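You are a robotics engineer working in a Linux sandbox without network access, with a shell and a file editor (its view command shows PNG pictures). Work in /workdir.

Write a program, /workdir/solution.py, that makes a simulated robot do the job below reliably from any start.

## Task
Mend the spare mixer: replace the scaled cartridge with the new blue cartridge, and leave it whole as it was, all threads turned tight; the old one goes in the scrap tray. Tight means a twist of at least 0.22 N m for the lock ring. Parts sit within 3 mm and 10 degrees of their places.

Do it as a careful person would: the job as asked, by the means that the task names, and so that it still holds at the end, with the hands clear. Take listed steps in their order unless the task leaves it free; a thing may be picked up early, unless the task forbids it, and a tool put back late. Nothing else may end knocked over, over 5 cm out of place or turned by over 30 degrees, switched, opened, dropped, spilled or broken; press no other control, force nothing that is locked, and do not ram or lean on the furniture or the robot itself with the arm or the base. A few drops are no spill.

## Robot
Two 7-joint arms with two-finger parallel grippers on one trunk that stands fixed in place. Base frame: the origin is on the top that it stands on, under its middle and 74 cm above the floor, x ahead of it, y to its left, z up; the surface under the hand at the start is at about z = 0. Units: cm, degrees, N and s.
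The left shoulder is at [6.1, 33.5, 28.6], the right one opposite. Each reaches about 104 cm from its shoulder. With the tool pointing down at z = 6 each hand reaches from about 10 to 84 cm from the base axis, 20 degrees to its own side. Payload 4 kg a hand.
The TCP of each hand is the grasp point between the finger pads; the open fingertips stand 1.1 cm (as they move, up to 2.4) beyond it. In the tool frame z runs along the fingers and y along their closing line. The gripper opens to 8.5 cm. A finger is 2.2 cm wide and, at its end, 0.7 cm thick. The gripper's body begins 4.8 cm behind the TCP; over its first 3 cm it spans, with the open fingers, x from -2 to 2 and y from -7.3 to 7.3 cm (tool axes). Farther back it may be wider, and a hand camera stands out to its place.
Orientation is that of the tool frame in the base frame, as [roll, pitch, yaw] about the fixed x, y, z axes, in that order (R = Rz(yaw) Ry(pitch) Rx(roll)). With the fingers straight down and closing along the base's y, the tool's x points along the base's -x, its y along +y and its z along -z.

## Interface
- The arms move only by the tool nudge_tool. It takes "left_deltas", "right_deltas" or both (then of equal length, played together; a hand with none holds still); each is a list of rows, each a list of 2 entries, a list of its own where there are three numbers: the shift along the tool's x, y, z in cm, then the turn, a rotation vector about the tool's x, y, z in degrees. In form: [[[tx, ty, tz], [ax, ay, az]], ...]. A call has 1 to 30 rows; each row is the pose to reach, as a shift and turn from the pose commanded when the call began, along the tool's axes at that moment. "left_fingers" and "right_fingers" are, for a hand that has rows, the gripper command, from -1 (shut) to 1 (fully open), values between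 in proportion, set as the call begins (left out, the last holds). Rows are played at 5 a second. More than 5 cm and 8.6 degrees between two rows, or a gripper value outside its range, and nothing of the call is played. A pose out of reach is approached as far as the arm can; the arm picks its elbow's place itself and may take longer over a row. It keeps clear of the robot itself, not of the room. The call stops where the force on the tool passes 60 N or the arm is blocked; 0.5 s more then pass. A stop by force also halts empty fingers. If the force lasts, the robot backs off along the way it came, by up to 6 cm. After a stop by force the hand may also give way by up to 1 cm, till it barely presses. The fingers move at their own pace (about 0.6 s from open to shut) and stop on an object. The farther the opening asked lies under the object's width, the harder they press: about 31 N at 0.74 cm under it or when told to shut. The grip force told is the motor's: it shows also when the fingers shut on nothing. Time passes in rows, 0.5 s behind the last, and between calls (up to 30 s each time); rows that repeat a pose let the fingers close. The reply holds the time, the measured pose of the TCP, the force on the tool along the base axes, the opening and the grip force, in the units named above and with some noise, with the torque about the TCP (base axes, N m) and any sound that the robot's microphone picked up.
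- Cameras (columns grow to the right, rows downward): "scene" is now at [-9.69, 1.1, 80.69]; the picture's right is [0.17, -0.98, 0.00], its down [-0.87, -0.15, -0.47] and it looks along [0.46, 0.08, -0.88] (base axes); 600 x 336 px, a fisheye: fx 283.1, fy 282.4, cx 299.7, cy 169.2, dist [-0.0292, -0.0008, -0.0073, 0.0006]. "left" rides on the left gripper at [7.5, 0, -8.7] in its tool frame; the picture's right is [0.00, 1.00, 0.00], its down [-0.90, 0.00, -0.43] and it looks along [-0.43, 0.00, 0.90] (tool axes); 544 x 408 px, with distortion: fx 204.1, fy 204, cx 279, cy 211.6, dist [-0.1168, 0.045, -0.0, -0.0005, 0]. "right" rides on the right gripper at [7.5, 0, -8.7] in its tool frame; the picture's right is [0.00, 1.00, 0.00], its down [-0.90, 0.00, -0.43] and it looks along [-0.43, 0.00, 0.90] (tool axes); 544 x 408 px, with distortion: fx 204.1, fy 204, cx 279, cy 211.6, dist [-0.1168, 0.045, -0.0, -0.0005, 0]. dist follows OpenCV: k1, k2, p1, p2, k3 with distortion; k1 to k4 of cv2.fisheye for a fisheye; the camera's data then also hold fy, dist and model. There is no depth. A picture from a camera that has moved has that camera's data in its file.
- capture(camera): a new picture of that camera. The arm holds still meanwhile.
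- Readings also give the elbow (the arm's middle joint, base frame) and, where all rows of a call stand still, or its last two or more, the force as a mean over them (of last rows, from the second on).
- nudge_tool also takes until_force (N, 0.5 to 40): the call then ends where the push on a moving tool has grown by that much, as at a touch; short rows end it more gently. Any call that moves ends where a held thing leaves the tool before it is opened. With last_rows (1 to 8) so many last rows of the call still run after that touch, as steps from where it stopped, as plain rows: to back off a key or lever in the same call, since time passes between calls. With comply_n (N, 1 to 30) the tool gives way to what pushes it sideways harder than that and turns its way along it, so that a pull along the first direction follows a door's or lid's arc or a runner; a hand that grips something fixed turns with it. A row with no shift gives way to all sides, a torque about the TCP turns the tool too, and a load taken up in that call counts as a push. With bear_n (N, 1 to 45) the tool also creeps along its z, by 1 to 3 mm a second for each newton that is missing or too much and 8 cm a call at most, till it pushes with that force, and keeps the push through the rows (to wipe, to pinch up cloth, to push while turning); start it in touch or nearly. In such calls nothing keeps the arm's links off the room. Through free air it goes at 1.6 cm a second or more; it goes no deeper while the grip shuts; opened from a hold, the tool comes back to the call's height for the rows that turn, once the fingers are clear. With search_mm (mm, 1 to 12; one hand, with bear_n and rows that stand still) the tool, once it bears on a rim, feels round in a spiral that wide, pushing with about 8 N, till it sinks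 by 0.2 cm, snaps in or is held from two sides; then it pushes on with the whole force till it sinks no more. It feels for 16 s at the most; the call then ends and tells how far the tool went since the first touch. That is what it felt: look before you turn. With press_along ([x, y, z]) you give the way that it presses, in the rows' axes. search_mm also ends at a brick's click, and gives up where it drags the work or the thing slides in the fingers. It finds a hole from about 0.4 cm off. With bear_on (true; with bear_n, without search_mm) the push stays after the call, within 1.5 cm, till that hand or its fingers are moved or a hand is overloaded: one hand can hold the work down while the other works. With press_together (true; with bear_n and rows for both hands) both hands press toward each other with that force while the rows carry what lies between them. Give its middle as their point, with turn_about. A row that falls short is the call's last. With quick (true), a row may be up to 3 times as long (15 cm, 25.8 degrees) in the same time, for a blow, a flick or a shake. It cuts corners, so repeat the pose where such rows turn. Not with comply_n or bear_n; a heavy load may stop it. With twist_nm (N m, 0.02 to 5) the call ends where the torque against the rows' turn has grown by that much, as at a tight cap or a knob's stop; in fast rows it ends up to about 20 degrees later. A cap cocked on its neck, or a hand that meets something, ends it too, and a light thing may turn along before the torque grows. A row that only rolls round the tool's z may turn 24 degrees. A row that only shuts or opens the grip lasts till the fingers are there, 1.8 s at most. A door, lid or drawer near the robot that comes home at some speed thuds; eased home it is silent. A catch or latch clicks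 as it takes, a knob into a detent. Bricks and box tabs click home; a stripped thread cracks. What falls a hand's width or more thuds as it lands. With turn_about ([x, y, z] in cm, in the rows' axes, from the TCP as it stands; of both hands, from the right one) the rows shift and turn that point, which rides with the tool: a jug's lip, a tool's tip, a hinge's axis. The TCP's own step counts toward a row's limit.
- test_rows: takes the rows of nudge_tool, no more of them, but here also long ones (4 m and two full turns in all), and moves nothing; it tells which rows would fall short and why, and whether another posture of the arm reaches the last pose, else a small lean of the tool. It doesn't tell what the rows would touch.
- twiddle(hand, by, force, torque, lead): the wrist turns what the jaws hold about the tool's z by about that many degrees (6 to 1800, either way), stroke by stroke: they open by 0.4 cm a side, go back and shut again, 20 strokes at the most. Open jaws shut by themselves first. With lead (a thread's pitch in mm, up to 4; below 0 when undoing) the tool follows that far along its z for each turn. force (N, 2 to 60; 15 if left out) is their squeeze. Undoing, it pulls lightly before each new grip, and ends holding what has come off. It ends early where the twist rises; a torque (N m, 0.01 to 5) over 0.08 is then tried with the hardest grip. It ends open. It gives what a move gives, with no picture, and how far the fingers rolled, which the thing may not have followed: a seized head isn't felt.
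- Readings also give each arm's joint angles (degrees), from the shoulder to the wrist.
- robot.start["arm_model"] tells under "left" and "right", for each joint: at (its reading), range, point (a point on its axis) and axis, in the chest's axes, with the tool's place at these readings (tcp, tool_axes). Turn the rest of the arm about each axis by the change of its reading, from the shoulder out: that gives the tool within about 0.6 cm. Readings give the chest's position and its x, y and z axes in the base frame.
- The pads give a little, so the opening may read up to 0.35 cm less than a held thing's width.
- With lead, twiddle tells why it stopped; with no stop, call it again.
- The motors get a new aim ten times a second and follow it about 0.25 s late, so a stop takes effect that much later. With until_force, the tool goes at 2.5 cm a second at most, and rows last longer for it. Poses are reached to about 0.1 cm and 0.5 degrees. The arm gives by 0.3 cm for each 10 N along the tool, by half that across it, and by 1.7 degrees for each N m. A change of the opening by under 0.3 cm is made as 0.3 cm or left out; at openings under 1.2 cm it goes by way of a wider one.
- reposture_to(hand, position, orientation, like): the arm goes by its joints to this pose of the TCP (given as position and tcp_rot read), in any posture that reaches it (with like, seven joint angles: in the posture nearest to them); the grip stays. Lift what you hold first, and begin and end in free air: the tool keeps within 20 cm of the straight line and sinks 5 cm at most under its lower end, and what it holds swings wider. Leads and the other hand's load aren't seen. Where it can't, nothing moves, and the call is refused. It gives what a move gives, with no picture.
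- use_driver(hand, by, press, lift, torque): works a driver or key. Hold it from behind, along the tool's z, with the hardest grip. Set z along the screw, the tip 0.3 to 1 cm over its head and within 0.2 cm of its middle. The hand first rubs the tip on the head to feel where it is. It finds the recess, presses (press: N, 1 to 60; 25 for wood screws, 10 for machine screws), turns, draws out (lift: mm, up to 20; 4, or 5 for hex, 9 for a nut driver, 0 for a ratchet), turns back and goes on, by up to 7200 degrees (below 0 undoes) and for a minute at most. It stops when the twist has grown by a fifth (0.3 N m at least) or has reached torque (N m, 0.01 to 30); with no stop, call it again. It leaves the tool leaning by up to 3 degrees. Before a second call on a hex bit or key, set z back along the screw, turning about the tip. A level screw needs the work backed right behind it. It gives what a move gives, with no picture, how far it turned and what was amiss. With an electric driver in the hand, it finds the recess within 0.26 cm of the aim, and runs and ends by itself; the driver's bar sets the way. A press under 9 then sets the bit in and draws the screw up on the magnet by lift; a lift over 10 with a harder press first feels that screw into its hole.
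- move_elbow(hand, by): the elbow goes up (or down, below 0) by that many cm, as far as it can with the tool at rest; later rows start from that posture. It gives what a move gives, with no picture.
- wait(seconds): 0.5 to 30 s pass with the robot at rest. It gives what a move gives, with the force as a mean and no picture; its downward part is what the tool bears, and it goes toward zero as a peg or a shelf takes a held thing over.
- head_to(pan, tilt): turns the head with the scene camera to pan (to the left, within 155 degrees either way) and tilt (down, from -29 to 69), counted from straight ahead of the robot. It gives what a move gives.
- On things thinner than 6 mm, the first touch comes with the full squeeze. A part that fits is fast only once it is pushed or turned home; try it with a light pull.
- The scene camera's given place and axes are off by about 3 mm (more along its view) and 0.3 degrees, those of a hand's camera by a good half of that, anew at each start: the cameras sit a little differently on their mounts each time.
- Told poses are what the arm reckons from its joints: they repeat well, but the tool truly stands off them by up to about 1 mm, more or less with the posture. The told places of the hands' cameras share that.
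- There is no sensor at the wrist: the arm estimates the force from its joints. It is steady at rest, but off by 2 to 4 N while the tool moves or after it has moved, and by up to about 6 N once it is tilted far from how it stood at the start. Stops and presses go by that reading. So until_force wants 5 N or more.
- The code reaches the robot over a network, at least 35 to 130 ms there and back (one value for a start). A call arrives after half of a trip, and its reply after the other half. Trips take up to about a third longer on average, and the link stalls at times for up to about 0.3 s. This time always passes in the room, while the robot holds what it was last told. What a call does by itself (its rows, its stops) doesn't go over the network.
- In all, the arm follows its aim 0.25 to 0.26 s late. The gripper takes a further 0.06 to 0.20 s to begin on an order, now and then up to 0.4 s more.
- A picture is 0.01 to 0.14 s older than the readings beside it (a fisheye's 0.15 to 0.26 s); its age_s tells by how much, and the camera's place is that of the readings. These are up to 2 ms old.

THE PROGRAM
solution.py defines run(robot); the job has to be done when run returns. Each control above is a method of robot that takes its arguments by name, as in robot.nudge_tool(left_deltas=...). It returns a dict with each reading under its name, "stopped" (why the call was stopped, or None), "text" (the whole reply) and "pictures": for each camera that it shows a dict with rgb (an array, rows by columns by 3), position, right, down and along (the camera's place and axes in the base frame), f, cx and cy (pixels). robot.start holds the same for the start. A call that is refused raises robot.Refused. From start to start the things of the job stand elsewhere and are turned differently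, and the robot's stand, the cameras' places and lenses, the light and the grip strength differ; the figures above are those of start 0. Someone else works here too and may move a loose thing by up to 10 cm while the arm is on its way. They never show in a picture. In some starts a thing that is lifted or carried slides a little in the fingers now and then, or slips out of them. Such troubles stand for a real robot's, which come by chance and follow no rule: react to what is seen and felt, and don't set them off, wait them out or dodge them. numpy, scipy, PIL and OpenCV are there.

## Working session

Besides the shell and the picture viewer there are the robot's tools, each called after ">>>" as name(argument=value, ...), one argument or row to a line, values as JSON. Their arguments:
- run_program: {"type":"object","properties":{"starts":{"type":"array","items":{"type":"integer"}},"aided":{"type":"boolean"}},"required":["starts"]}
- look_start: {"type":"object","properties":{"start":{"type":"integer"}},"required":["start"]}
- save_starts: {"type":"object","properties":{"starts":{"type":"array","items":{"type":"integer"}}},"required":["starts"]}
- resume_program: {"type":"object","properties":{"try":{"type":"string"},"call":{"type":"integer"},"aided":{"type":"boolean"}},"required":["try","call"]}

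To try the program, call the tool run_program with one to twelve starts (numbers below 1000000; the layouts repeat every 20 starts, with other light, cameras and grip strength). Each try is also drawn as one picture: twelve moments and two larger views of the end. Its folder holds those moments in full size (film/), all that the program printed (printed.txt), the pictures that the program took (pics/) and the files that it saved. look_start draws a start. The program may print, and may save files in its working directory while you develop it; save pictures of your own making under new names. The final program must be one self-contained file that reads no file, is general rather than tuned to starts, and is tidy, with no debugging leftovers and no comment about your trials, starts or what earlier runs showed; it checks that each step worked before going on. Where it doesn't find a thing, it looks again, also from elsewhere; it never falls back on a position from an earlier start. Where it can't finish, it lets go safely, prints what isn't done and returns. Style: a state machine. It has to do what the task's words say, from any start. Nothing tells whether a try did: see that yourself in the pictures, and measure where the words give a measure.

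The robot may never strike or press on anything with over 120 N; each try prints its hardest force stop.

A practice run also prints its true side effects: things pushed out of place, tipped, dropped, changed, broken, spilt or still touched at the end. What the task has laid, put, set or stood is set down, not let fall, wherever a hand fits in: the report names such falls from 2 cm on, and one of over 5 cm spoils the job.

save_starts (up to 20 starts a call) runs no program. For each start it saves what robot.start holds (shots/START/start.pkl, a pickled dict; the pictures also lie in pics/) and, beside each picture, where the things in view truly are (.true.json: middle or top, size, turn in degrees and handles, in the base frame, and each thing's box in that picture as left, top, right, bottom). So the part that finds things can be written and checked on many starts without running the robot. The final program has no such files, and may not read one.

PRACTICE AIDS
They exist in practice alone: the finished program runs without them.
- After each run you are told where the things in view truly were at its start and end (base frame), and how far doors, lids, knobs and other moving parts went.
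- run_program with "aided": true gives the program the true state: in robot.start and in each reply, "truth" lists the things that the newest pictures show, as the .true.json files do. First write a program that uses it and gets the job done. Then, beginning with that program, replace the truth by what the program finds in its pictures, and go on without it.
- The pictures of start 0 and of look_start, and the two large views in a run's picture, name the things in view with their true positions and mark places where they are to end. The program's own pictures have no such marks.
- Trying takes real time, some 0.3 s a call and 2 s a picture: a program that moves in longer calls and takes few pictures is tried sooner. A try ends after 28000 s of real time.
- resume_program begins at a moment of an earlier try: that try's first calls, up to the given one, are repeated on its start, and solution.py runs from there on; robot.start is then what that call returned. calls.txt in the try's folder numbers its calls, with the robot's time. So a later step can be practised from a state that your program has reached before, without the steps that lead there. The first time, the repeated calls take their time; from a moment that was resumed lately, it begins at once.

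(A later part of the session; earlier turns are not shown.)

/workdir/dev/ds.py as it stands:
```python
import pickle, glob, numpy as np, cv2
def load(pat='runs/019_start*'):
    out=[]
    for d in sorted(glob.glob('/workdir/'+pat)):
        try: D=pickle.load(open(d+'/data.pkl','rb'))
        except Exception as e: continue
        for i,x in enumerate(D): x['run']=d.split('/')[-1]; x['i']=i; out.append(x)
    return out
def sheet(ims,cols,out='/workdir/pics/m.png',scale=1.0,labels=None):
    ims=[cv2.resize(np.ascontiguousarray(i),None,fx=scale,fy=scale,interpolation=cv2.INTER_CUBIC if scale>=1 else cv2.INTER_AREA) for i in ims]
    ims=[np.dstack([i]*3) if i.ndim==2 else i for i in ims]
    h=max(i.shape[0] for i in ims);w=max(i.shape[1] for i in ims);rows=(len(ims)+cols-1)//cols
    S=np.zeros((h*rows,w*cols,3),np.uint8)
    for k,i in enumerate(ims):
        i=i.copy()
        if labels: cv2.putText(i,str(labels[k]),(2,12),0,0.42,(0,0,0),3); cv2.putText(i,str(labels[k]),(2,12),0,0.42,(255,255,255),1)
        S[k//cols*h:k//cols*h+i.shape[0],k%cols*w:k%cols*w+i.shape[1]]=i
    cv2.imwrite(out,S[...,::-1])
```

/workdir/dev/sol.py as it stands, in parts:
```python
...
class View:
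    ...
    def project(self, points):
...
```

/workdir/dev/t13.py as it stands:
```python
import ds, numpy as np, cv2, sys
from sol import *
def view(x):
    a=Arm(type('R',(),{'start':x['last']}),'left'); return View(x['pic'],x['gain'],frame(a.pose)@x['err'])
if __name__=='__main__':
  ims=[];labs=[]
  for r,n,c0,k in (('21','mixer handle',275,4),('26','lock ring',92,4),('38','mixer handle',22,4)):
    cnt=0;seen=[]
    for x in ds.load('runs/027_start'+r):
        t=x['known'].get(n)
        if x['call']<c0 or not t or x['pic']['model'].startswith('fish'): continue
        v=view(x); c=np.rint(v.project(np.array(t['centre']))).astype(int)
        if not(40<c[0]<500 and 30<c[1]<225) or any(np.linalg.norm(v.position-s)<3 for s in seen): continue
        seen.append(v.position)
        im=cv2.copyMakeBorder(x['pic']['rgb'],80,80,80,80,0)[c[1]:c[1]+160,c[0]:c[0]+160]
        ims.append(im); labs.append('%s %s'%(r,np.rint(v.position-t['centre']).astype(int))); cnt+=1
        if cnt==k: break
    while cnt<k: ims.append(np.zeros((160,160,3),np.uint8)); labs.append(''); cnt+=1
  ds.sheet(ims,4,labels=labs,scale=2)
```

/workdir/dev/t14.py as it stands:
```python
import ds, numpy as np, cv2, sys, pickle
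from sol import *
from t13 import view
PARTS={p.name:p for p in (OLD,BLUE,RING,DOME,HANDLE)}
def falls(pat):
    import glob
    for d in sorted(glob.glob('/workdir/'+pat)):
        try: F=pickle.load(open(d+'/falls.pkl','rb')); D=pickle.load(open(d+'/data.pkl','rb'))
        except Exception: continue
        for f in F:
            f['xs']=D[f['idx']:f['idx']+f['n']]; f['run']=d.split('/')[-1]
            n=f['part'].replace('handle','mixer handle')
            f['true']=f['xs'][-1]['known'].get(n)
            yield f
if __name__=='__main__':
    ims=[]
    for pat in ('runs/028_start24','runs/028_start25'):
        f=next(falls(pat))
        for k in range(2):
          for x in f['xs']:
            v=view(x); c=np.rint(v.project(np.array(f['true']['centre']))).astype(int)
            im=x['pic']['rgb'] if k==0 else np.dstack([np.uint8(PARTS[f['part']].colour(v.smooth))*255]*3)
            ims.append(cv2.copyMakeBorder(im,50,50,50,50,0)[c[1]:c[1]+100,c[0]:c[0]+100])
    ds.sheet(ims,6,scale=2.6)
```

>>> run_program(
  starts=[2,3,4,5,6,7,8,9,10,11,12,13],
  aided=true,
)

```text
start 2: the program ran to its end; ended at 485 s after 320 calls; force stops 0; side effects: mixer worn was dropped, not set down; mixer cartridge was dropped, not set down; mixer lever was dropped, not set down; mixer ring was dropped, not set down; picture: runs/030_start2/film.png
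truly, at the start (base frame, cm): blue cartridge middle [33.8, 27.4, 4.4], turned 116.0 degrees; dome cover middle [35.1, 3.5, 15.3], turned -90.0 degrees; mixer handle middle [35.1, 6.9, 18.5], turned -90.0 degrees; mixer scrap top [39.6, -14.5, 1.4], turned -90.0 degrees; tidy tray middle [56.6, -9.0, 78.2], turned -90.0 degrees; tidy parts board middle [59.1, -9.0, 78.7], turned -90.0 degrees; spare mixer middle [35.1, 8.4, 8.1], turned -90.0 degrees; scrap tray middle [39.6, -14.5, 2.3], turned -90.0 degrees; sponge cradle middle [53.1, -29.0, 79.1], turned -95.0 degrees
truly, at the end (base frame, cm): blue cartridge middle [33.4, 28.3, 2.9], turned -15.0 degrees; lock ring middle [28.6, -2.5, 3.4], turned -70.0 degrees; dome cover middle [26.9, -12.8, 2.5], turned 107.0 degrees; mixer handle middle [25.8, 24.0, 1.9], turned -161.0 degrees; scaled cartridge middle [37.6, -5.8, 4.4], turned -90.0 degrees; mixer scrap top [39.6, -14.5, 1.4], turned -90.0 degrees; spare mixer middle [35.1, 8.3, 8.1], turned -90.0 degrees; mixer parts board middle [33.6, 6.0, 0.5], turned -90.0 degrees; scrap tray middle [39.6, -14.5, 2.3], turned -90.0 degrees; mixer leaflet middle [62.1, -25.9, 13.3], turned -88.0 degrees

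start 3: the program ran to its end; ended at 405 s after 269 calls; force stops 0; side effects: mixer worn was dropped, not set down; mixer ring was dropped, not set down; mixer cartridge was dropped, not set down; mixer lever was dropped, not set down; picture: runs/030_start3/film.png
truly, at the start (base frame, cm): blue cartridge middle [34.8, 23.9, 4.4], turned 114.0 degrees; dome cover middle [35.1, -1.5, 15.3], turned -90.0 degrees; mixer handle middle [35.1, 1.9, 18.5], turned -90.0 degrees; mixer scrap top [39.6, -19.5, 1.4], turned -90.0 degrees; spare mixer middle [35.1, 3.4, 8.1], turned -90.0 degrees; mixer parts board middle [33.6, 1.0, 0.5], turned -90.0 degrees; tidy tray middle [56.6, -14.0, 78.2], turned -90.0 degrees; tidy parts board middle [59.1, -14.0, 78.7], turned -90.0 degrees; scrap tray middle [39.6, -19.5, 2.3], turned -90.0 degrees; sponge cradle middle [53.1, -34.0, 79.1], turned -95.0 degrees; mixer leaflet middle [61.1, -18.0, 13.3], turned -90.0 degrees
truly, at the end (base frame, cm): blue cartridge middle [42.8, 32.8, 1.9], turned 167.0 degrees; lock ring middle [18.4, -14.3, 1.4], turned -148.0 degrees; dome cover middle [28.0, 16.6, 2.5], turned 150.0 degrees; mixer handle middle [35.3, 19.4, 1.9], turned -172.0 degrees; scaled cartridge middle [38.7, -10.6, 4.4], turned -89.0 degrees; mixer scrap top [39.6, -19.5, 1.4], turned -90.0 degrees; spare mixer middle [35.1, 3.4, 8.1], turned -90.0 degrees; mixer parts board middle [33.6, 1.0, 0.5], turned -90.0 degrees; scrap tray middle [39.6, -19.5, 2.3], turned -90.0 degrees; mixer leaflet middle [61.1, -18.0, 13.3], turned -90.0 degrees

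start 4: the program ran to its end; ended at 370 s after 361 calls; force stops 0; side effects: mixer worn was dropped, not set down; mixer lever was dropped, not set down; mixer ring was dropped, not set down; mixer cartridge was dropped, not set down; picture: runs/030_start4/film.png
truly, at the start (base frame, cm): blue cartridge middle [28.3, 18.4, 4.4], turned 142.0 degrees; dome cover middle [30.1, -6.5, 15.3], turned -90.0 degrees; mixer handle middle [30.1, -3.1, 18.5], turned -90.0 degrees; mixer scrap top [34.6, -24.5, 1.4], turned -90.0 degrees; scrap tray middle [34.6, -24.5, 2.3], turned -90.0 degrees; spare mixer middle [30.1, -1.6, 8.1], turned -90.0 degrees; mixer leaflet middle [56.2, -25.6, 13.3], turned -95.0 degrees; mixer parts board middle [28.6, -4.0, 0.5], turned -90.0 degrees; tidy parts board middle [54.1, -19.0, 78.7], turned -90.0 degrees
truly, at the end (base frame, cm): blue cartridge middle [4.5, 4.7, 1.9], turned -126.0 degrees; lock ring middle [13.5, -17.7, 1.4], turned -173.0 degrees; dome cover middle [27.2, -20.7, 2.5], turned 1.0 degrees; mixer handle middle [14.6, -24.1, 1.8], turned 29.0 degrees; scaled cartridge middle [34.6, -24.7, 4.8], turned -91.0 degrees; mixer scrap top [34.6, -24.5, 1.4], turned -90.0 degrees; scrap tray middle [34.6, -24.5, 2.3], turned -90.0 degrees; mixer parts board middle [28.6, -4.0, 0.5], turned -90.0 degrees; spare mixer middle [30.1, -1.6, 8.1], turned -90.0 degrees; mixer leaflet middle [56.2, -25.6, 13.3], turned -95.0 degrees

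start 5: the program ran to its end; ended at 489 s after 326 calls; force stops 0; side effects: mixer worn was dropped, not set down; mixer cartridge was dropped, not set down; mixer lever was dropped, not set down; mixer ring was dropped, not set down; picture: runs/030_start5/film.png
truly, at the start (base frame, cm): blue cartridge middle [36.4, 20.8, 4.4], turned -119.0 degrees; dome cover middle [35.1, -6.5, 15.3], turned -90.0 degrees; mixer handle middle [35.1, -3.1, 18.5], turned -90.0 degrees; mixer scrap top [39.6, -24.5, 1.4], turned -90.0 degrees; mixer leaflet middle [61.1, -27.2, 13.3], turned -95.0 degrees; scrap tray middle [39.6, -24.5, 2.3], turned -90.0 degrees; spare mixer middle [35.1, -1.6, 8.1], turned -90.0 degrees; mixer parts board middle [33.6, -4.0, 0.5], turned -90.0 degrees; tidy parts board middle [59.1, -19.0, 78.7], turned -90.0 degrees
truly, at the end (base frame, cm): blue cartridge middle [39.7, 19.3, 2.9], turned -155.0 degrees; lock ring middle [21.6, -22.5, 1.9], turned -47.0 degrees; dome cover middle [28.7, 17.9, 3.4], turned 41.0 degrees; mixer handle middle [35.0, 14.9, 1.9], turned 172.0 degrees; scaled cartridge middle [39.7, -24.7, 4.8], turned -91.0 degrees; mixer scrap top [39.6, -24.5, 1.4], turned -90.0 degrees; spare mixer middle [35.1, -1.6, 8.1], turned -90.0 degrees; mixer parts board middle [33.6, -4.0, 0.5], turned -90.0 degrees; scrap tray middle [39.6, -24.5, 2.3], turned -90.0 degrees; mixer leaflet middle [61.1, -27.2, 13.3], turned -95.0 degrees

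start 6: the program ran to its end; ended at 439 s after 279 calls; force stops 0; side effects: mixer worn was dropped, not set down; mixer ring was dropped, not set down; mixer lever was dropped, not set down; mixer cartridge was dropped, not set down; picture: runs/030_start6/film.png
truly, at the start (base frame, cm): blue cartridge middle [28.0, 23.4, 4.4], turned 165.0 degrees; dome cover middle [30.1, -1.5, 15.3], turned -90.0 degrees; mixer handle middle [30.1, 1.9, 18.5], turned -90.0 degrees; mixer scrap top [34.6, -19.5, 1.4], turned -90.0 degrees; mixer leaflet middle [55.7, -32.7, 13.3], turned -87.0 degrees; scrap tray middle [34.6, -19.5, 2.3], turned -90.0 degrees; spare mixer middle [30.1, 3.4, 8.1], turned -90.0 degrees; tidy parts board middle [54.1, -14.0, 78.7], turned -90.0 degrees; mixer parts board middle [28.6, 1.0, 0.5], turned -90.0 degrees; tidy tray middle [51.6, -14.0, 78.2], turned -90.0 degrees; sponge cradle middle [48.1, -34.0, 79.1], turned -95.0 degrees
truly, at the end (base frame, cm): blue cartridge middle [20.6, 10.9, 2.7], turned 48.0 degrees; lock ring middle [19.7, 15.7, 1.9], turned 43.0 degrees; dome cover middle [18.2, -11.3, 2.5], turned -17.0 degrees; mixer handle middle [28.1, 19.3, 1.9], turned 155.0 degrees; scaled cartridge middle [35.4, -20.5, 4.8], turned -98.0 degrees; mixer scrap top [35.3, -20.4, 1.4], turned -90.0 degrees; spare mixer middle [30.1, 3.4, 8.1], turned -90.0 degrees; mixer parts board middle [28.6, 1.0, 0.5], turned -90.0 degrees; scrap tray middle [35.3, -20.4, 2.3], turned -90.0 degrees; mixer leaflet middle [55.7, -32.7, 13.3], turned -87.0 degrees

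start 7: the program ran to its end; ended at 316 s after 217 calls; force stops 0; side effects: mixer worn was dropped, not set down; mixer lever was dropped, not set down; mixer ring was dropped, not set down; picture: runs/030_start7/film.png
truly, at the start (base frame, cm): blue cartridge middle [34.6, 20.3, 4.4], turned 50.0 degrees; dome cover middle [35.1, -6.5, 15.3], turned -90.0 degrees; mixer handle middle [35.1, -3.1, 18.5], turned -90.0 degrees; mixer scrap top [39.6, -24.5, 1.4], turned -90.0 degrees; mixer leaflet middle [59.8, -28.9, 13.3], turned -89.0 degrees; scrap tray middle [39.6, -24.5, 2.3], turned -90.0 degrees; spare mixer middle [35.1, -1.6, 8.1], turned -90.0 degrees; mixer parts board middle [33.6, -4.0, 0.5], turned -90.0 degrees; tidy tray middle [56.6, -19.0, 78.2], turned -90.0 degrees; tidy parts board middle [59.1, -19.0, 78.7], turned -90.0 degrees; square flask middle [54.6, 1.0, 83.0], turned -84.0 degrees
truly, at the end (base frame, cm): blue cartridge middle [33.7, 19.7, 4.4], turned 44.0 degrees; lock ring middle [25.9, -23.3, 1.9], turned -30.0 degrees; dome cover middle [22.2, -16.3, 2.5], turned -34.0 degrees; mixer handle middle [18.5, -2.8, 1.7], turned -160.0 degrees; scaled cartridge middle [42.6, -28.1, 4.1], turned 23.0 degrees; mixer scrap top [39.9, -24.5, 1.4], turned -90.0 degrees; spare mixer middle [35.1, -1.6, 8.1], turned -90.0 degrees; mixer leaflet middle [59.8, -28.9, 13.3], turned -89.0 degrees; mixer parts board middle [33.6, -4.0, 0.5], turned -90.0 degrees; scrap tray middle [39.9, -24.5, 2.3], turned -90.0 degrees

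start 8: the program ran to its end; ended at 447 s after 304 calls; force stops 0; side effects: mixer worn was dropped, not set down; mixer cartridge was dropped, not set down; mixer lever was dropped, not set down; mixer ring was dropped, not set down; picture: runs/030_start8/film.png
truly, at the start (base frame, cm): blue cartridge middle [27.1, 34.0, 4.4], turned 1.0 degrees; dome cover middle [30.1, 8.5, 15.3], turned -90.0 degrees; mixer handle middle [30.1, 11.9, 18.5], turned -90.0 degrees; mixer scrap top [34.6, -9.5, 1.4], turned -90.0 degrees; mixer leaflet middle [54.9, -13.5, 13.3], turned -90.0 degrees; scrap tray middle [34.6, -9.5, 2.3], turned -90.0 degrees; spare mixer middle [30.1, 13.4, 8.1], turned -90.0 degrees; mixer parts board middle [28.6, 11.0, 0.5], turned -90.0 degrees; square flask middle [49.6, 16.0, 83.0], turned -84.0 degrees
truly, at the end (base frame, cm): blue cartridge middle [30.0, 38.7, 2.8], turned -40.0 degrees; lock ring middle [33.5, 30.6, 1.9], turned -70.0 degrees; dome cover middle [26.3, -7.8, 2.5], turned -14.0 degrees; mixer handle middle [11.0, 5.4, 1.1], turned -120.0 degrees; scaled cartridge middle [34.3, -7.7, 4.8], turned -89.0 degrees; mixer scrap top [34.8, -9.5, 1.4], turned -91.0 degrees; spare mixer middle [30.1, 13.3, 8.1], turned -90.0 degrees; mixer parts board middle [28.6, 11.0, 0.5], turned -90.0 degrees; mixer leaflet middle [54.9, -13.5, 13.3], turned -90.0 degrees; scrap tray middle [34.8, -9.5, 2.3], turned -91.0 degrees

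start 9: the program ran to its end; ended at 452 s after 442 calls; force stops 0; side effects: mixer worn was dropped, not set down; picture: runs/030_start9/film.png
truly, at the start (base frame, cm): blue cartridge middle [26.0, 17.7, 4.4], turned 86.0 degrees; dome cover middle [30.1, -6.5, 15.3], turned -90.0 degrees; mixer handle middle [30.1, -3.1, 18.5], turned -90.0 degrees; mixer scrap top [34.6, -24.5, 1.4], turned -90.0 degrees; spare mixer middle [30.1, -1.6, 8.1], turned -90.0 degrees; mixer parts board middle [28.6, -4.0, 0.5], turned -90.0 degrees; scrap tray middle [34.6, -24.5, 2.3], turned -90.0 degrees; mixer leaflet middle [55.0, -25.1, 13.3], turned -87.0 degrees; tidy parts board middle [54.1, -19.0, 78.7], turned -90.0 degrees
truly, at the end (base frame, cm): blue cartridge middle [7.2, 3.8, 1.8], turned -145.0 degrees; lock ring middle [12.6, -30.3, 0.9], turned -126.0 degrees; dome cover middle [24.1, 13.7, 2.5], turned 23.0 degrees; mixer handle middle [21.7, -13.4, 2.3], turned -87.0 degrees; scaled cartridge middle [32.3, -15.7, 4.4], turned -97.0 degrees; mixer scrap top [34.6, -24.5, 1.4], turned -90.0 degrees; spare mixer middle [30.1, -1.6, 8.1], turned -90.0 degrees; mixer parts board middle [28.6, -4.0, 0.5], turned -90.0 degrees; scrap tray middle [34.6, -24.5, 2.3], turned -90.0 degrees; mixer leaflet middle [55.0, -25.1, 13.3], turned -87.0 degrees

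start 10: the program ran to its end; ended at 487 s after 419 calls; force stops 0; side effects: mixer worn was dropped, not set down; mixer lever was dropped, not set down; mixer cartridge was dropped, not set down; mixer ring was dropped, not set down; picture: runs/030_start10/film.png
truly, at the start (base frame, cm): blue cartridge middle [30.0, 28.0, 4.4], turned -21.0 degrees; dome cover middle [30.1, 3.5, 15.3], turned -90.0 degrees; mixer handle middle [30.1, 6.9, 18.5], turned -90.0 degrees; mixer scrap top [34.6, -14.5, 1.4], turned -90.0 degrees; mixer leaflet middle [56.1, -14.1, 13.3], turned -96.0 degrees; scrap tray middle [34.6, -14.5, 2.3], turned -90.0 degrees; spare mixer middle [30.1, 8.4, 8.1], turned -90.0 degrees; mixer parts board middle [28.6, 6.0, 0.5], turned -90.0 degrees
truly, at the end (base frame, cm): blue cartridge middle [25.6, 24.7, 4.4], turned -155.0 degrees; lock ring middle [16.1, -0.5, 1.9], turned 2.0 degrees; dome cover middle [2.6, -8.5, 1.5], turned -144.0 degrees; mixer handle middle [22.3, -6.2, 2.3], turned -160.0 degrees; scaled cartridge middle [34.7, -14.8, 4.8], turned -104.0 degrees; mixer scrap top [34.7, -14.5, 1.4], turned -90.0 degrees; spare mixer middle [30.1, 8.3, 8.1], turned -90.0 degrees; mixer parts board middle [28.6, 6.0, 0.5], turned -90.0 degrees; scrap tray middle [34.7, -14.5, 2.3], turned -90.0 degrees; mixer leaflet middle [56.1, -14.1, 13.3], turned -96.0 degrees

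start 11: the program ran to its end; ended at 461 s after 317 calls; force stops 0; side effects: mixer worn was dropped, not set down; mixer ring was dropped, not set down; mixer cartridge was dropped, not set down; mixer lever was dropped, not set down; picture: runs/030_start11/film.png
truly, at the start (base frame, cm): blue cartridge middle [33.0, 21.6, 4.4], turned 98.0 degrees; dome cover middle [35.1, -1.5, 15.3], turned -90.0 degrees; mixer handle middle [35.1, 1.9, 18.5], turned -90.0 degrees; mixer scrap top [39.6, -19.5, 1.4], turned -90.0 degrees; spare mixer middle [35.1, 3.4, 8.1], turned -90.0 degrees; scrap tray middle [39.6, -19.5, 2.3], turned -90.0 degrees; mixer parts board middle [33.6, 1.0, 0.5], turned -90.0 degrees; mixer leaflet middle [61.1, -23.2, 13.3], turned -95.0 degrees
truly, at the end (base frame, cm): blue cartridge middle [29.3, 16.1, 4.4], turned -86.0 degrees; lock ring middle [33.0, -14.3, 1.9], turned -148.0 degrees; dome cover middle [22.8, -11.3, 2.5], turned -19.0 degrees; mixer handle middle [34.3, -20.6, 3.1], turned 168.0 degrees; scaled cartridge middle [23.4, -23.3, 2.6], turned -65.0 degrees; mixer scrap top [40.0, -19.5, 1.4], turned -92.0 degrees; spare mixer middle [35.1, 3.3, 8.1], turned -90.0 degrees; mixer parts board middle [33.6, 1.0, 0.5], turned -90.0 degrees; scrap tray middle [40.0, -19.5, 2.3], turned -92.0 degrees; mixer leaflet middle [61.1, -23.2, 13.3], turned -95.0 degrees

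start 12: the program ran to its end; ended at 518 s after 336 calls; force stops 0; side effects: mixer worn was dropped, not set down; mixer ring was dropped, not set down; mixer lever was dropped, not set down; picture: runs/030_start12/film.png
truly, at the start (base frame, cm): blue cartridge middle [33.8, 22.9, 4.4], turned -60.0 degrees; dome cover middle [35.1, -6.5, 15.3], turned -90.0 degrees; mixer handle middle [35.1, -3.1, 18.5], turned -90.0 degrees; mixer scrap top [39.6, -24.5, 1.4], turned -90.0 degrees; mixer leaflet middle [58.5, -31.6, 13.3], turned -91.0 degrees; scrap tray middle [39.6, -24.5, 2.3], turned -90.0 degrees; spare mixer middle [35.1, -1.6, 8.1], turned -90.0 degrees; mixer parts board middle [33.6, -4.0, 0.5], turned -90.0 degrees; tidy parts board middle [59.1, -19.0, 78.7], turned -90.0 degrees; tidy tray middle [56.6, -19.0, 78.2], turned -90.0 degrees; square flask middle [54.6, 1.0, 83.0], turned -84.0 degrees
truly, at the end (base frame, cm): blue cartridge middle [19.9, -12.9, 2.9], turned 116.0 degrees; lock ring middle [28.9, -21.8, 1.9], turned -46.0 degrees; dome cover middle [30.5, 20.0, 2.5], turned 52.0 degrees; mixer handle middle [26.9, 14.8, 1.9], turned -159.0 degrees; scaled cartridge middle [38.0, -14.4, 4.4], turned -91.0 degrees; mixer scrap top [39.6, -24.5, 1.4], turned -90.0 degrees; scrap tray middle [39.6, -24.5, 2.3], turned -90.0 degrees; spare mixer middle [35.1, -1.7, 8.1], turned -90.0 degrees; mixer parts board middle [33.6, -4.0, 0.5], turned -90.0 degrees; mixer leaflet middle [58.5, -31.6, 13.3], turned -91.0 degrees

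start 13: the program ran to its end; ended at 442 s after 296 calls; force stops 0; side effects: mixer worn was dropped, not set down; mixer lever was dropped, not set down; mixer ring was dropped, not set down; mixer cartridge was dropped, not set down; picture: runs/030_start13/film.png
truly, at the start (base frame, cm): blue cartridge middle [30.0, 28.3, 4.4], turned 145.0 degrees; dome cover middle [35.1, -1.5, 15.3], turned -90.0 degrees; mixer handle middle [35.1, 1.9, 18.5], turned -90.0 degrees; mixer scrap top [39.6, -19.5, 1.4], turned -90.0 degrees; spare mixer middle [35.1, 3.4, 8.1], turned -90.0 degrees; scrap tray middle [39.6, -19.5, 2.3], turned -90.0 degrees; mixer parts board middle [33.6, 1.0, 0.5], turned -90.0 degrees; mixer leaflet middle [59.5, -34.1, 13.3], turned -88.0 degrees; tidy tray middle [56.6, -14.0, 78.2], turned -90.0 degrees
truly, at the end (base frame, cm): blue cartridge middle [25.4, 5.1, 2.6], turned 132.0 degrees; lock ring middle [27.5, -15.3, 1.9], turned -11.0 degrees; dome cover middle [27.9, 17.5, 2.5], turned 173.0 degrees; mixer handle middle [35.5, 16.9, 1.9], turned -162.0 degrees; scaled cartridge middle [39.7, -19.7, 4.8], turned -89.0 degrees; mixer scrap top [39.6, -19.5, 1.4], turned -90.0 degrees; spare mixer middle [35.1, 3.4, 8.1], turned -90.0 degrees; mixer parts board middle [33.6, 1.0, 0.5], turned -90.0 degrees; scrap tray middle [39.6, -19.5, 2.3], turned -90.0 degrees; mixer leaflet middle [59.5, -34.1, 13.3], turned -88.0 degrees
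```

```bash
cd /workdir/dev && cat ../runs/0{29,30}_start*/log.txt | sed 's/ q[0-9.]*\/[0-9.]*//g' | grep  "DROPPED natural" | awk '{$1="";$2="";print}' | sort | cut -c1-100; cat ../runs/030_start*/log.txt | grep "trouble\|STOP\|wrong\|Error" | grep -v torque | cut -c1-140 | sort | uniq -c | sort -rn | head -20
```

```text
  blue cartridge [10.1, 1.7, 3.4] 87.0 0 rel [-19.99 3.14]
  blue cartridge [19.9, -12.9, 2.9] 116.0 68 rel [-15.2 -6.4]
  blue cartridge [20.6, 10.9, 2.7] 48.0 90 rel [-9.47 12.32]
  blue cartridge [25.4, 5.1, 2.6] 132.0 90 rel [-9.65 6.47]
  blue cartridge [27.2, 33.8, 4.4] 0.0 0 rel [-2.93 25.46]
  blue cartridge [30.2, 28.0, 4.4] -20.0 0 rel [ 0.07 24.55]
  blue cartridge [33.1, 20.6, 4.4] 97.0 0 rel [-1.96 22.16]
  blue cartridge [33.4, 28.3, 2.9] -15.0 90 rel [-1.75 24.87]
  blue cartridge [39.7, 19.3, 2.9] -155.0 90 rel [ 4.51 25.81]
  blue cartridge [4.5, 4.7, 1.9] -126.0 90 rel [-25.59 11.18]
  blue cartridge [42.8, 32.8, 1.9] 167.0 90 rel [ 7.7 34.24]
  blue cartridge [7.2, 3.8, 1.8] -145.0 90 rel [-22.83 10.31]
  dome cover [18.2, -11.3, 2.5] -17.0 180 rel [-11.87 -9.87]
  dome cover [19.5, -15.7, 2.5] -89.0 0 rel [-10.58 -9.29]
  dome cover [2.6, -8.5, 1.5] -144.0 0 rel [-27.5 -11.99]
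  dome cover [20.0, -1.2, 2.5] -90.0 0 rel [-10.09 -9.61]
  dome cover [20.1, -21.6, 2.5] -91.0 0 rel [ -9.92 -15.1 ]
  dome cover [22.2, -16.3, 2.5] -34.0 180 rel [-12.91 -9.77]
  dome cover [22.9, -11.3, 2.5] -19.0 180 rel [-12.18 -9.76]
  dome cover [24.6, -10.9, 2.5] -89.0 0 rel [-10.46 -9.5 ]
  dome cover [24.8, -11.4, 2.5] -91.0 0 rel [-10.28 -9.95]
  dome cover [24.8, -5.6, 2.5] -90.0 0 rel [-10.37 -9.06]
  dome cover [24.9, -15.8, 2.5] -89.0 0 rel [-10.15 -9.33]
  dome cover [24.9, -15.8, 2.5] -99.0 0 rel [-10.24 -9.34]
  dome cover [6.4, -16.7, 1.5] -78.0 180 rel [-23.69 -15.25]
  handle [11.0, 5.4, 1.1] -120.0 176 rel [-19.11 -3. ]
  handle [14.6, -24.2, 1.8] 30.0 180 rel [-15.5 -17.77]
  handle [18.5, -2.8, 1.7] -160.0 169 rel [-16.62 3.71]
  handle [19.5, -1.7, 1.9] -89.0 18 rel [-10.6 -5.17]
  handle [19.8, -8.8, 1.9] -93.0 19 rel [-10.26 -7.36]
  handle [20.3, -7.8, 1.9] -90.0 19 rel [-9.8 -6.36]
  handle [21.8, -13.8, 2.3] -89.0 90 rel [-8.25 -7.31]
  handle [24.6, -7.4, 1.9] -93.0 19 rel [-10.49 -5.94]
  handle [24.8, -12.4, 1.9] -89.0 18 rel [-10.37 -5.94]
  handle [24.9, -2.5, 1.9] -91.0 18 rel [-10.28 -5.96]
  handle [24.9, -8.5, 1.9] -89.0 19 rel [-10.16 -7.13]
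  handle [25.1, -13.0, 1.9] -88.0 19 rel [-9.97 -6.54]
  handle [25.1, -6.5, 1.9] -89.0 19 rel [-10. -4.98]
  handle [25.2, -8.3, 1.9] -87.0 19 rel [-9.95 -6.8 ]
  lock ring [13.5, -17.7, 1.4] -173.0 165 rel [-16.59 -11.23]
  lock ring [16.0, 2.9, 1.9] 43.0 0 rel [-14.06 -5.47]
  lock ring [16.1, -0.5, 1.9] 2.0 180 rel [-14.02 -3.97]
  lock ring [18.4, -14.3, 1.4] -148.0 165 rel [-16.66 -12.84]
  lock ring [19.8, -10.4, 1.9] 45.0 0 rel [-10.24 -8.93]
  lock ring [20.2, -21.7, 1.9] 59.0 0 rel [ -9.82 -15.19]
  lock ring [23.3, -16.3, 1.9] 11.0 0 rel [-11.75 -9.81]
  lock ring [24.6, -10.9, 1.9] 45.0 0 rel [-10.43 -9.5 ]
  lock ring [24.8, -15.8, 1.9] 43.0 0 rel [-10.34 -9.33]
  lock ring [25.0, 14.4, 1.9] 47.0 0 rel [-10.06 15.93]
  lock ring [26.1, -22.0, 1.9] 42.0 0 rel [ -9. -15.48]
  lock ring [28.0, -12.6, 1.9] 125.0 0 rel [ -2.05 -11.17]
  lock ring [28.6, -2.5, 3.4] -70.0 90 rel [-6.55 -5.94]
  scaled cartridge [23.4, -23.3, 2.6] -65.0 90 rel [-11.65 -21.75]
  scaled cartridge [32.2, -15.2, 4.4] 103.0 145 rel [ 2.14 -13.74]
  scaled cartridge [32.3, -15.7, 4.4] -97.0 0 rel [ 2.27 -9.18]
  scaled cartridge [34.3, -7.7, 4.8] -89.0 0 rel [ 4.2 -16.03]
  scaled cartridge [34.6, -24.7, 4.8] -91.0 0 rel [ 4.54 -18.22]
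  scaled cartridge [34.7, -14.8, 4.8] -104.0 0 rel [ 4.59 -18.25]
  scaled cartridge [35.4, -20.5, 4.8] -98.0 0 rel [ 5.34 -19.08]
  scaled cartridge [37.6, -5.8, 4.4] -90.0 0 rel [ 2.44 -9.2 ]
  scaled cartridge [38.0, -14.4, 4.4] -91.0 55 rel [ 2.93 -7.88]
  scaled cartridge [38.7, -10.6, 4.4] -89.0 0 rel [ 3.62 -9.11]
  scaled cartridge [39.7, -19.7, 4.8] -89.0 0 rel [ 4.68 -18.33]
     10   trouble the hand falls short
      2   trouble no place to look from is in reach
      1   trouble the dome cover is not to be seen
      1   trouble the blue cartridge has slipped
      1   trouble row 1 steps farther than a row can; nothing moved
      1    !! STOP 315 457.6 [29.13, 20.61, 19.88] stopped in row 30 (left hand): the held thing left the tool; the commanded pose is now the measur
      1    !! STOP 24 41.7 [23.27, 2.58, 24.31] stopped in row 8 (left hand): the held thing left the tool; the commanded pose is now the measured o
      1    !! STOP 24 32.2 [20.02, -16.17, 22.01] stopped in row 11 (left hand): the held thing left the tool; the commanded pose is now the measure
      1    !! STOP 214 311.9 [34.53, 20.2, 18.03] stopped in row 5 (left hand): the held thing left the tool; the commanded pose is now the measured
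```

```bash
cd /workdir/dev && cat > t15.py <<'EOF'
from t14 import *
def crops(F,size=60,scale=1.6):
    ims=[];labs=[]
    for f in F:
        t=f['true']
        for k in range(6):
            if k>=len(f['xs']): ims.append(np.zeros((2*size,2*size,3),np.uint8)); labs.append(''); continue
            x=f['xs'][k]; v=view(x); c=np.rint(v.project(np.array(t['centre']))).astype(int).clip(0,[543,407])
            ims.append(cv2.copyMakeBorder(x['pic']['rgb'],size,size,size,size,0)[c[1]:c[1]+2*size,c[0]:c[0]+2*size])
            labs.append('%s t%d z%.1f'%(f['run'][2:].replace('_start','/'),t['tilt'],t['centre'][2]) if k==0 else '')
    ds.sheet(ims,6,scale=scale,labels=labs)
ALL=[f for p in ('runs/029_start*','runs/030_start*') for f in falls(p)]
if __name__=='__main__':
    F=[f for f in ALL if f['part']==sys.argv[1] and eval(sys.argv[2],dict(t=f['true']['tilt'],z=f['true']['centre'][2]))]
    print(len(F)); crops(F[:7],scale=1.5)
EOF
python t15.py "dome cover" "t>5 or z<2.4"
```

```text
10
```

View /workdir/pics/m.png

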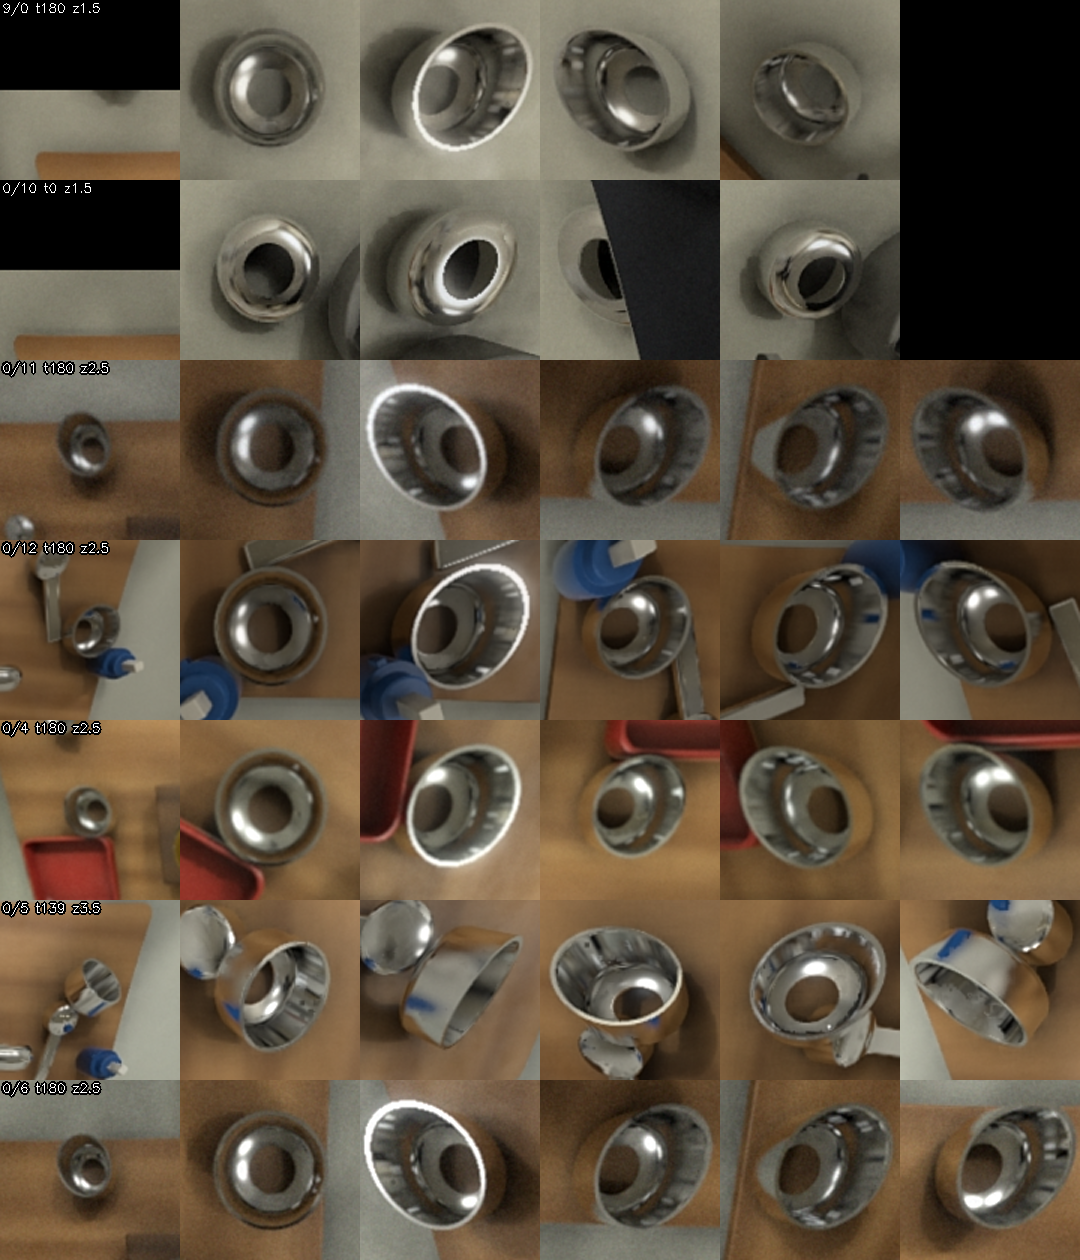

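```bash
cd /workdir/dev && python - <<'EOF'
from t15 import *
F=[f for f in ALL if f['part']=='handle' and (f['true']['tilt']>25 or abs(f['true']['centre'][2]-1.9)>0.15)]
print(len(F)); crops(F[:8],size=80,scale=1.1)
import shutil; shutil.copy('/workdir/pics/m.png','/workdir/pics/m2.png')
F=[f for f in ALL if f['part']=='lock ring' and f['true']['tilt']>5][:4]+[f for f in ALL if f['part']=='blue cartridge' and f['true']['tilt']>5][2:5]+[f for f in ALL if f['part']=='scaled cartridge' and f['true']['tilt']>5][:2]
crops(F,size=55,scale=1.3)
EOF
```

```text
7
```

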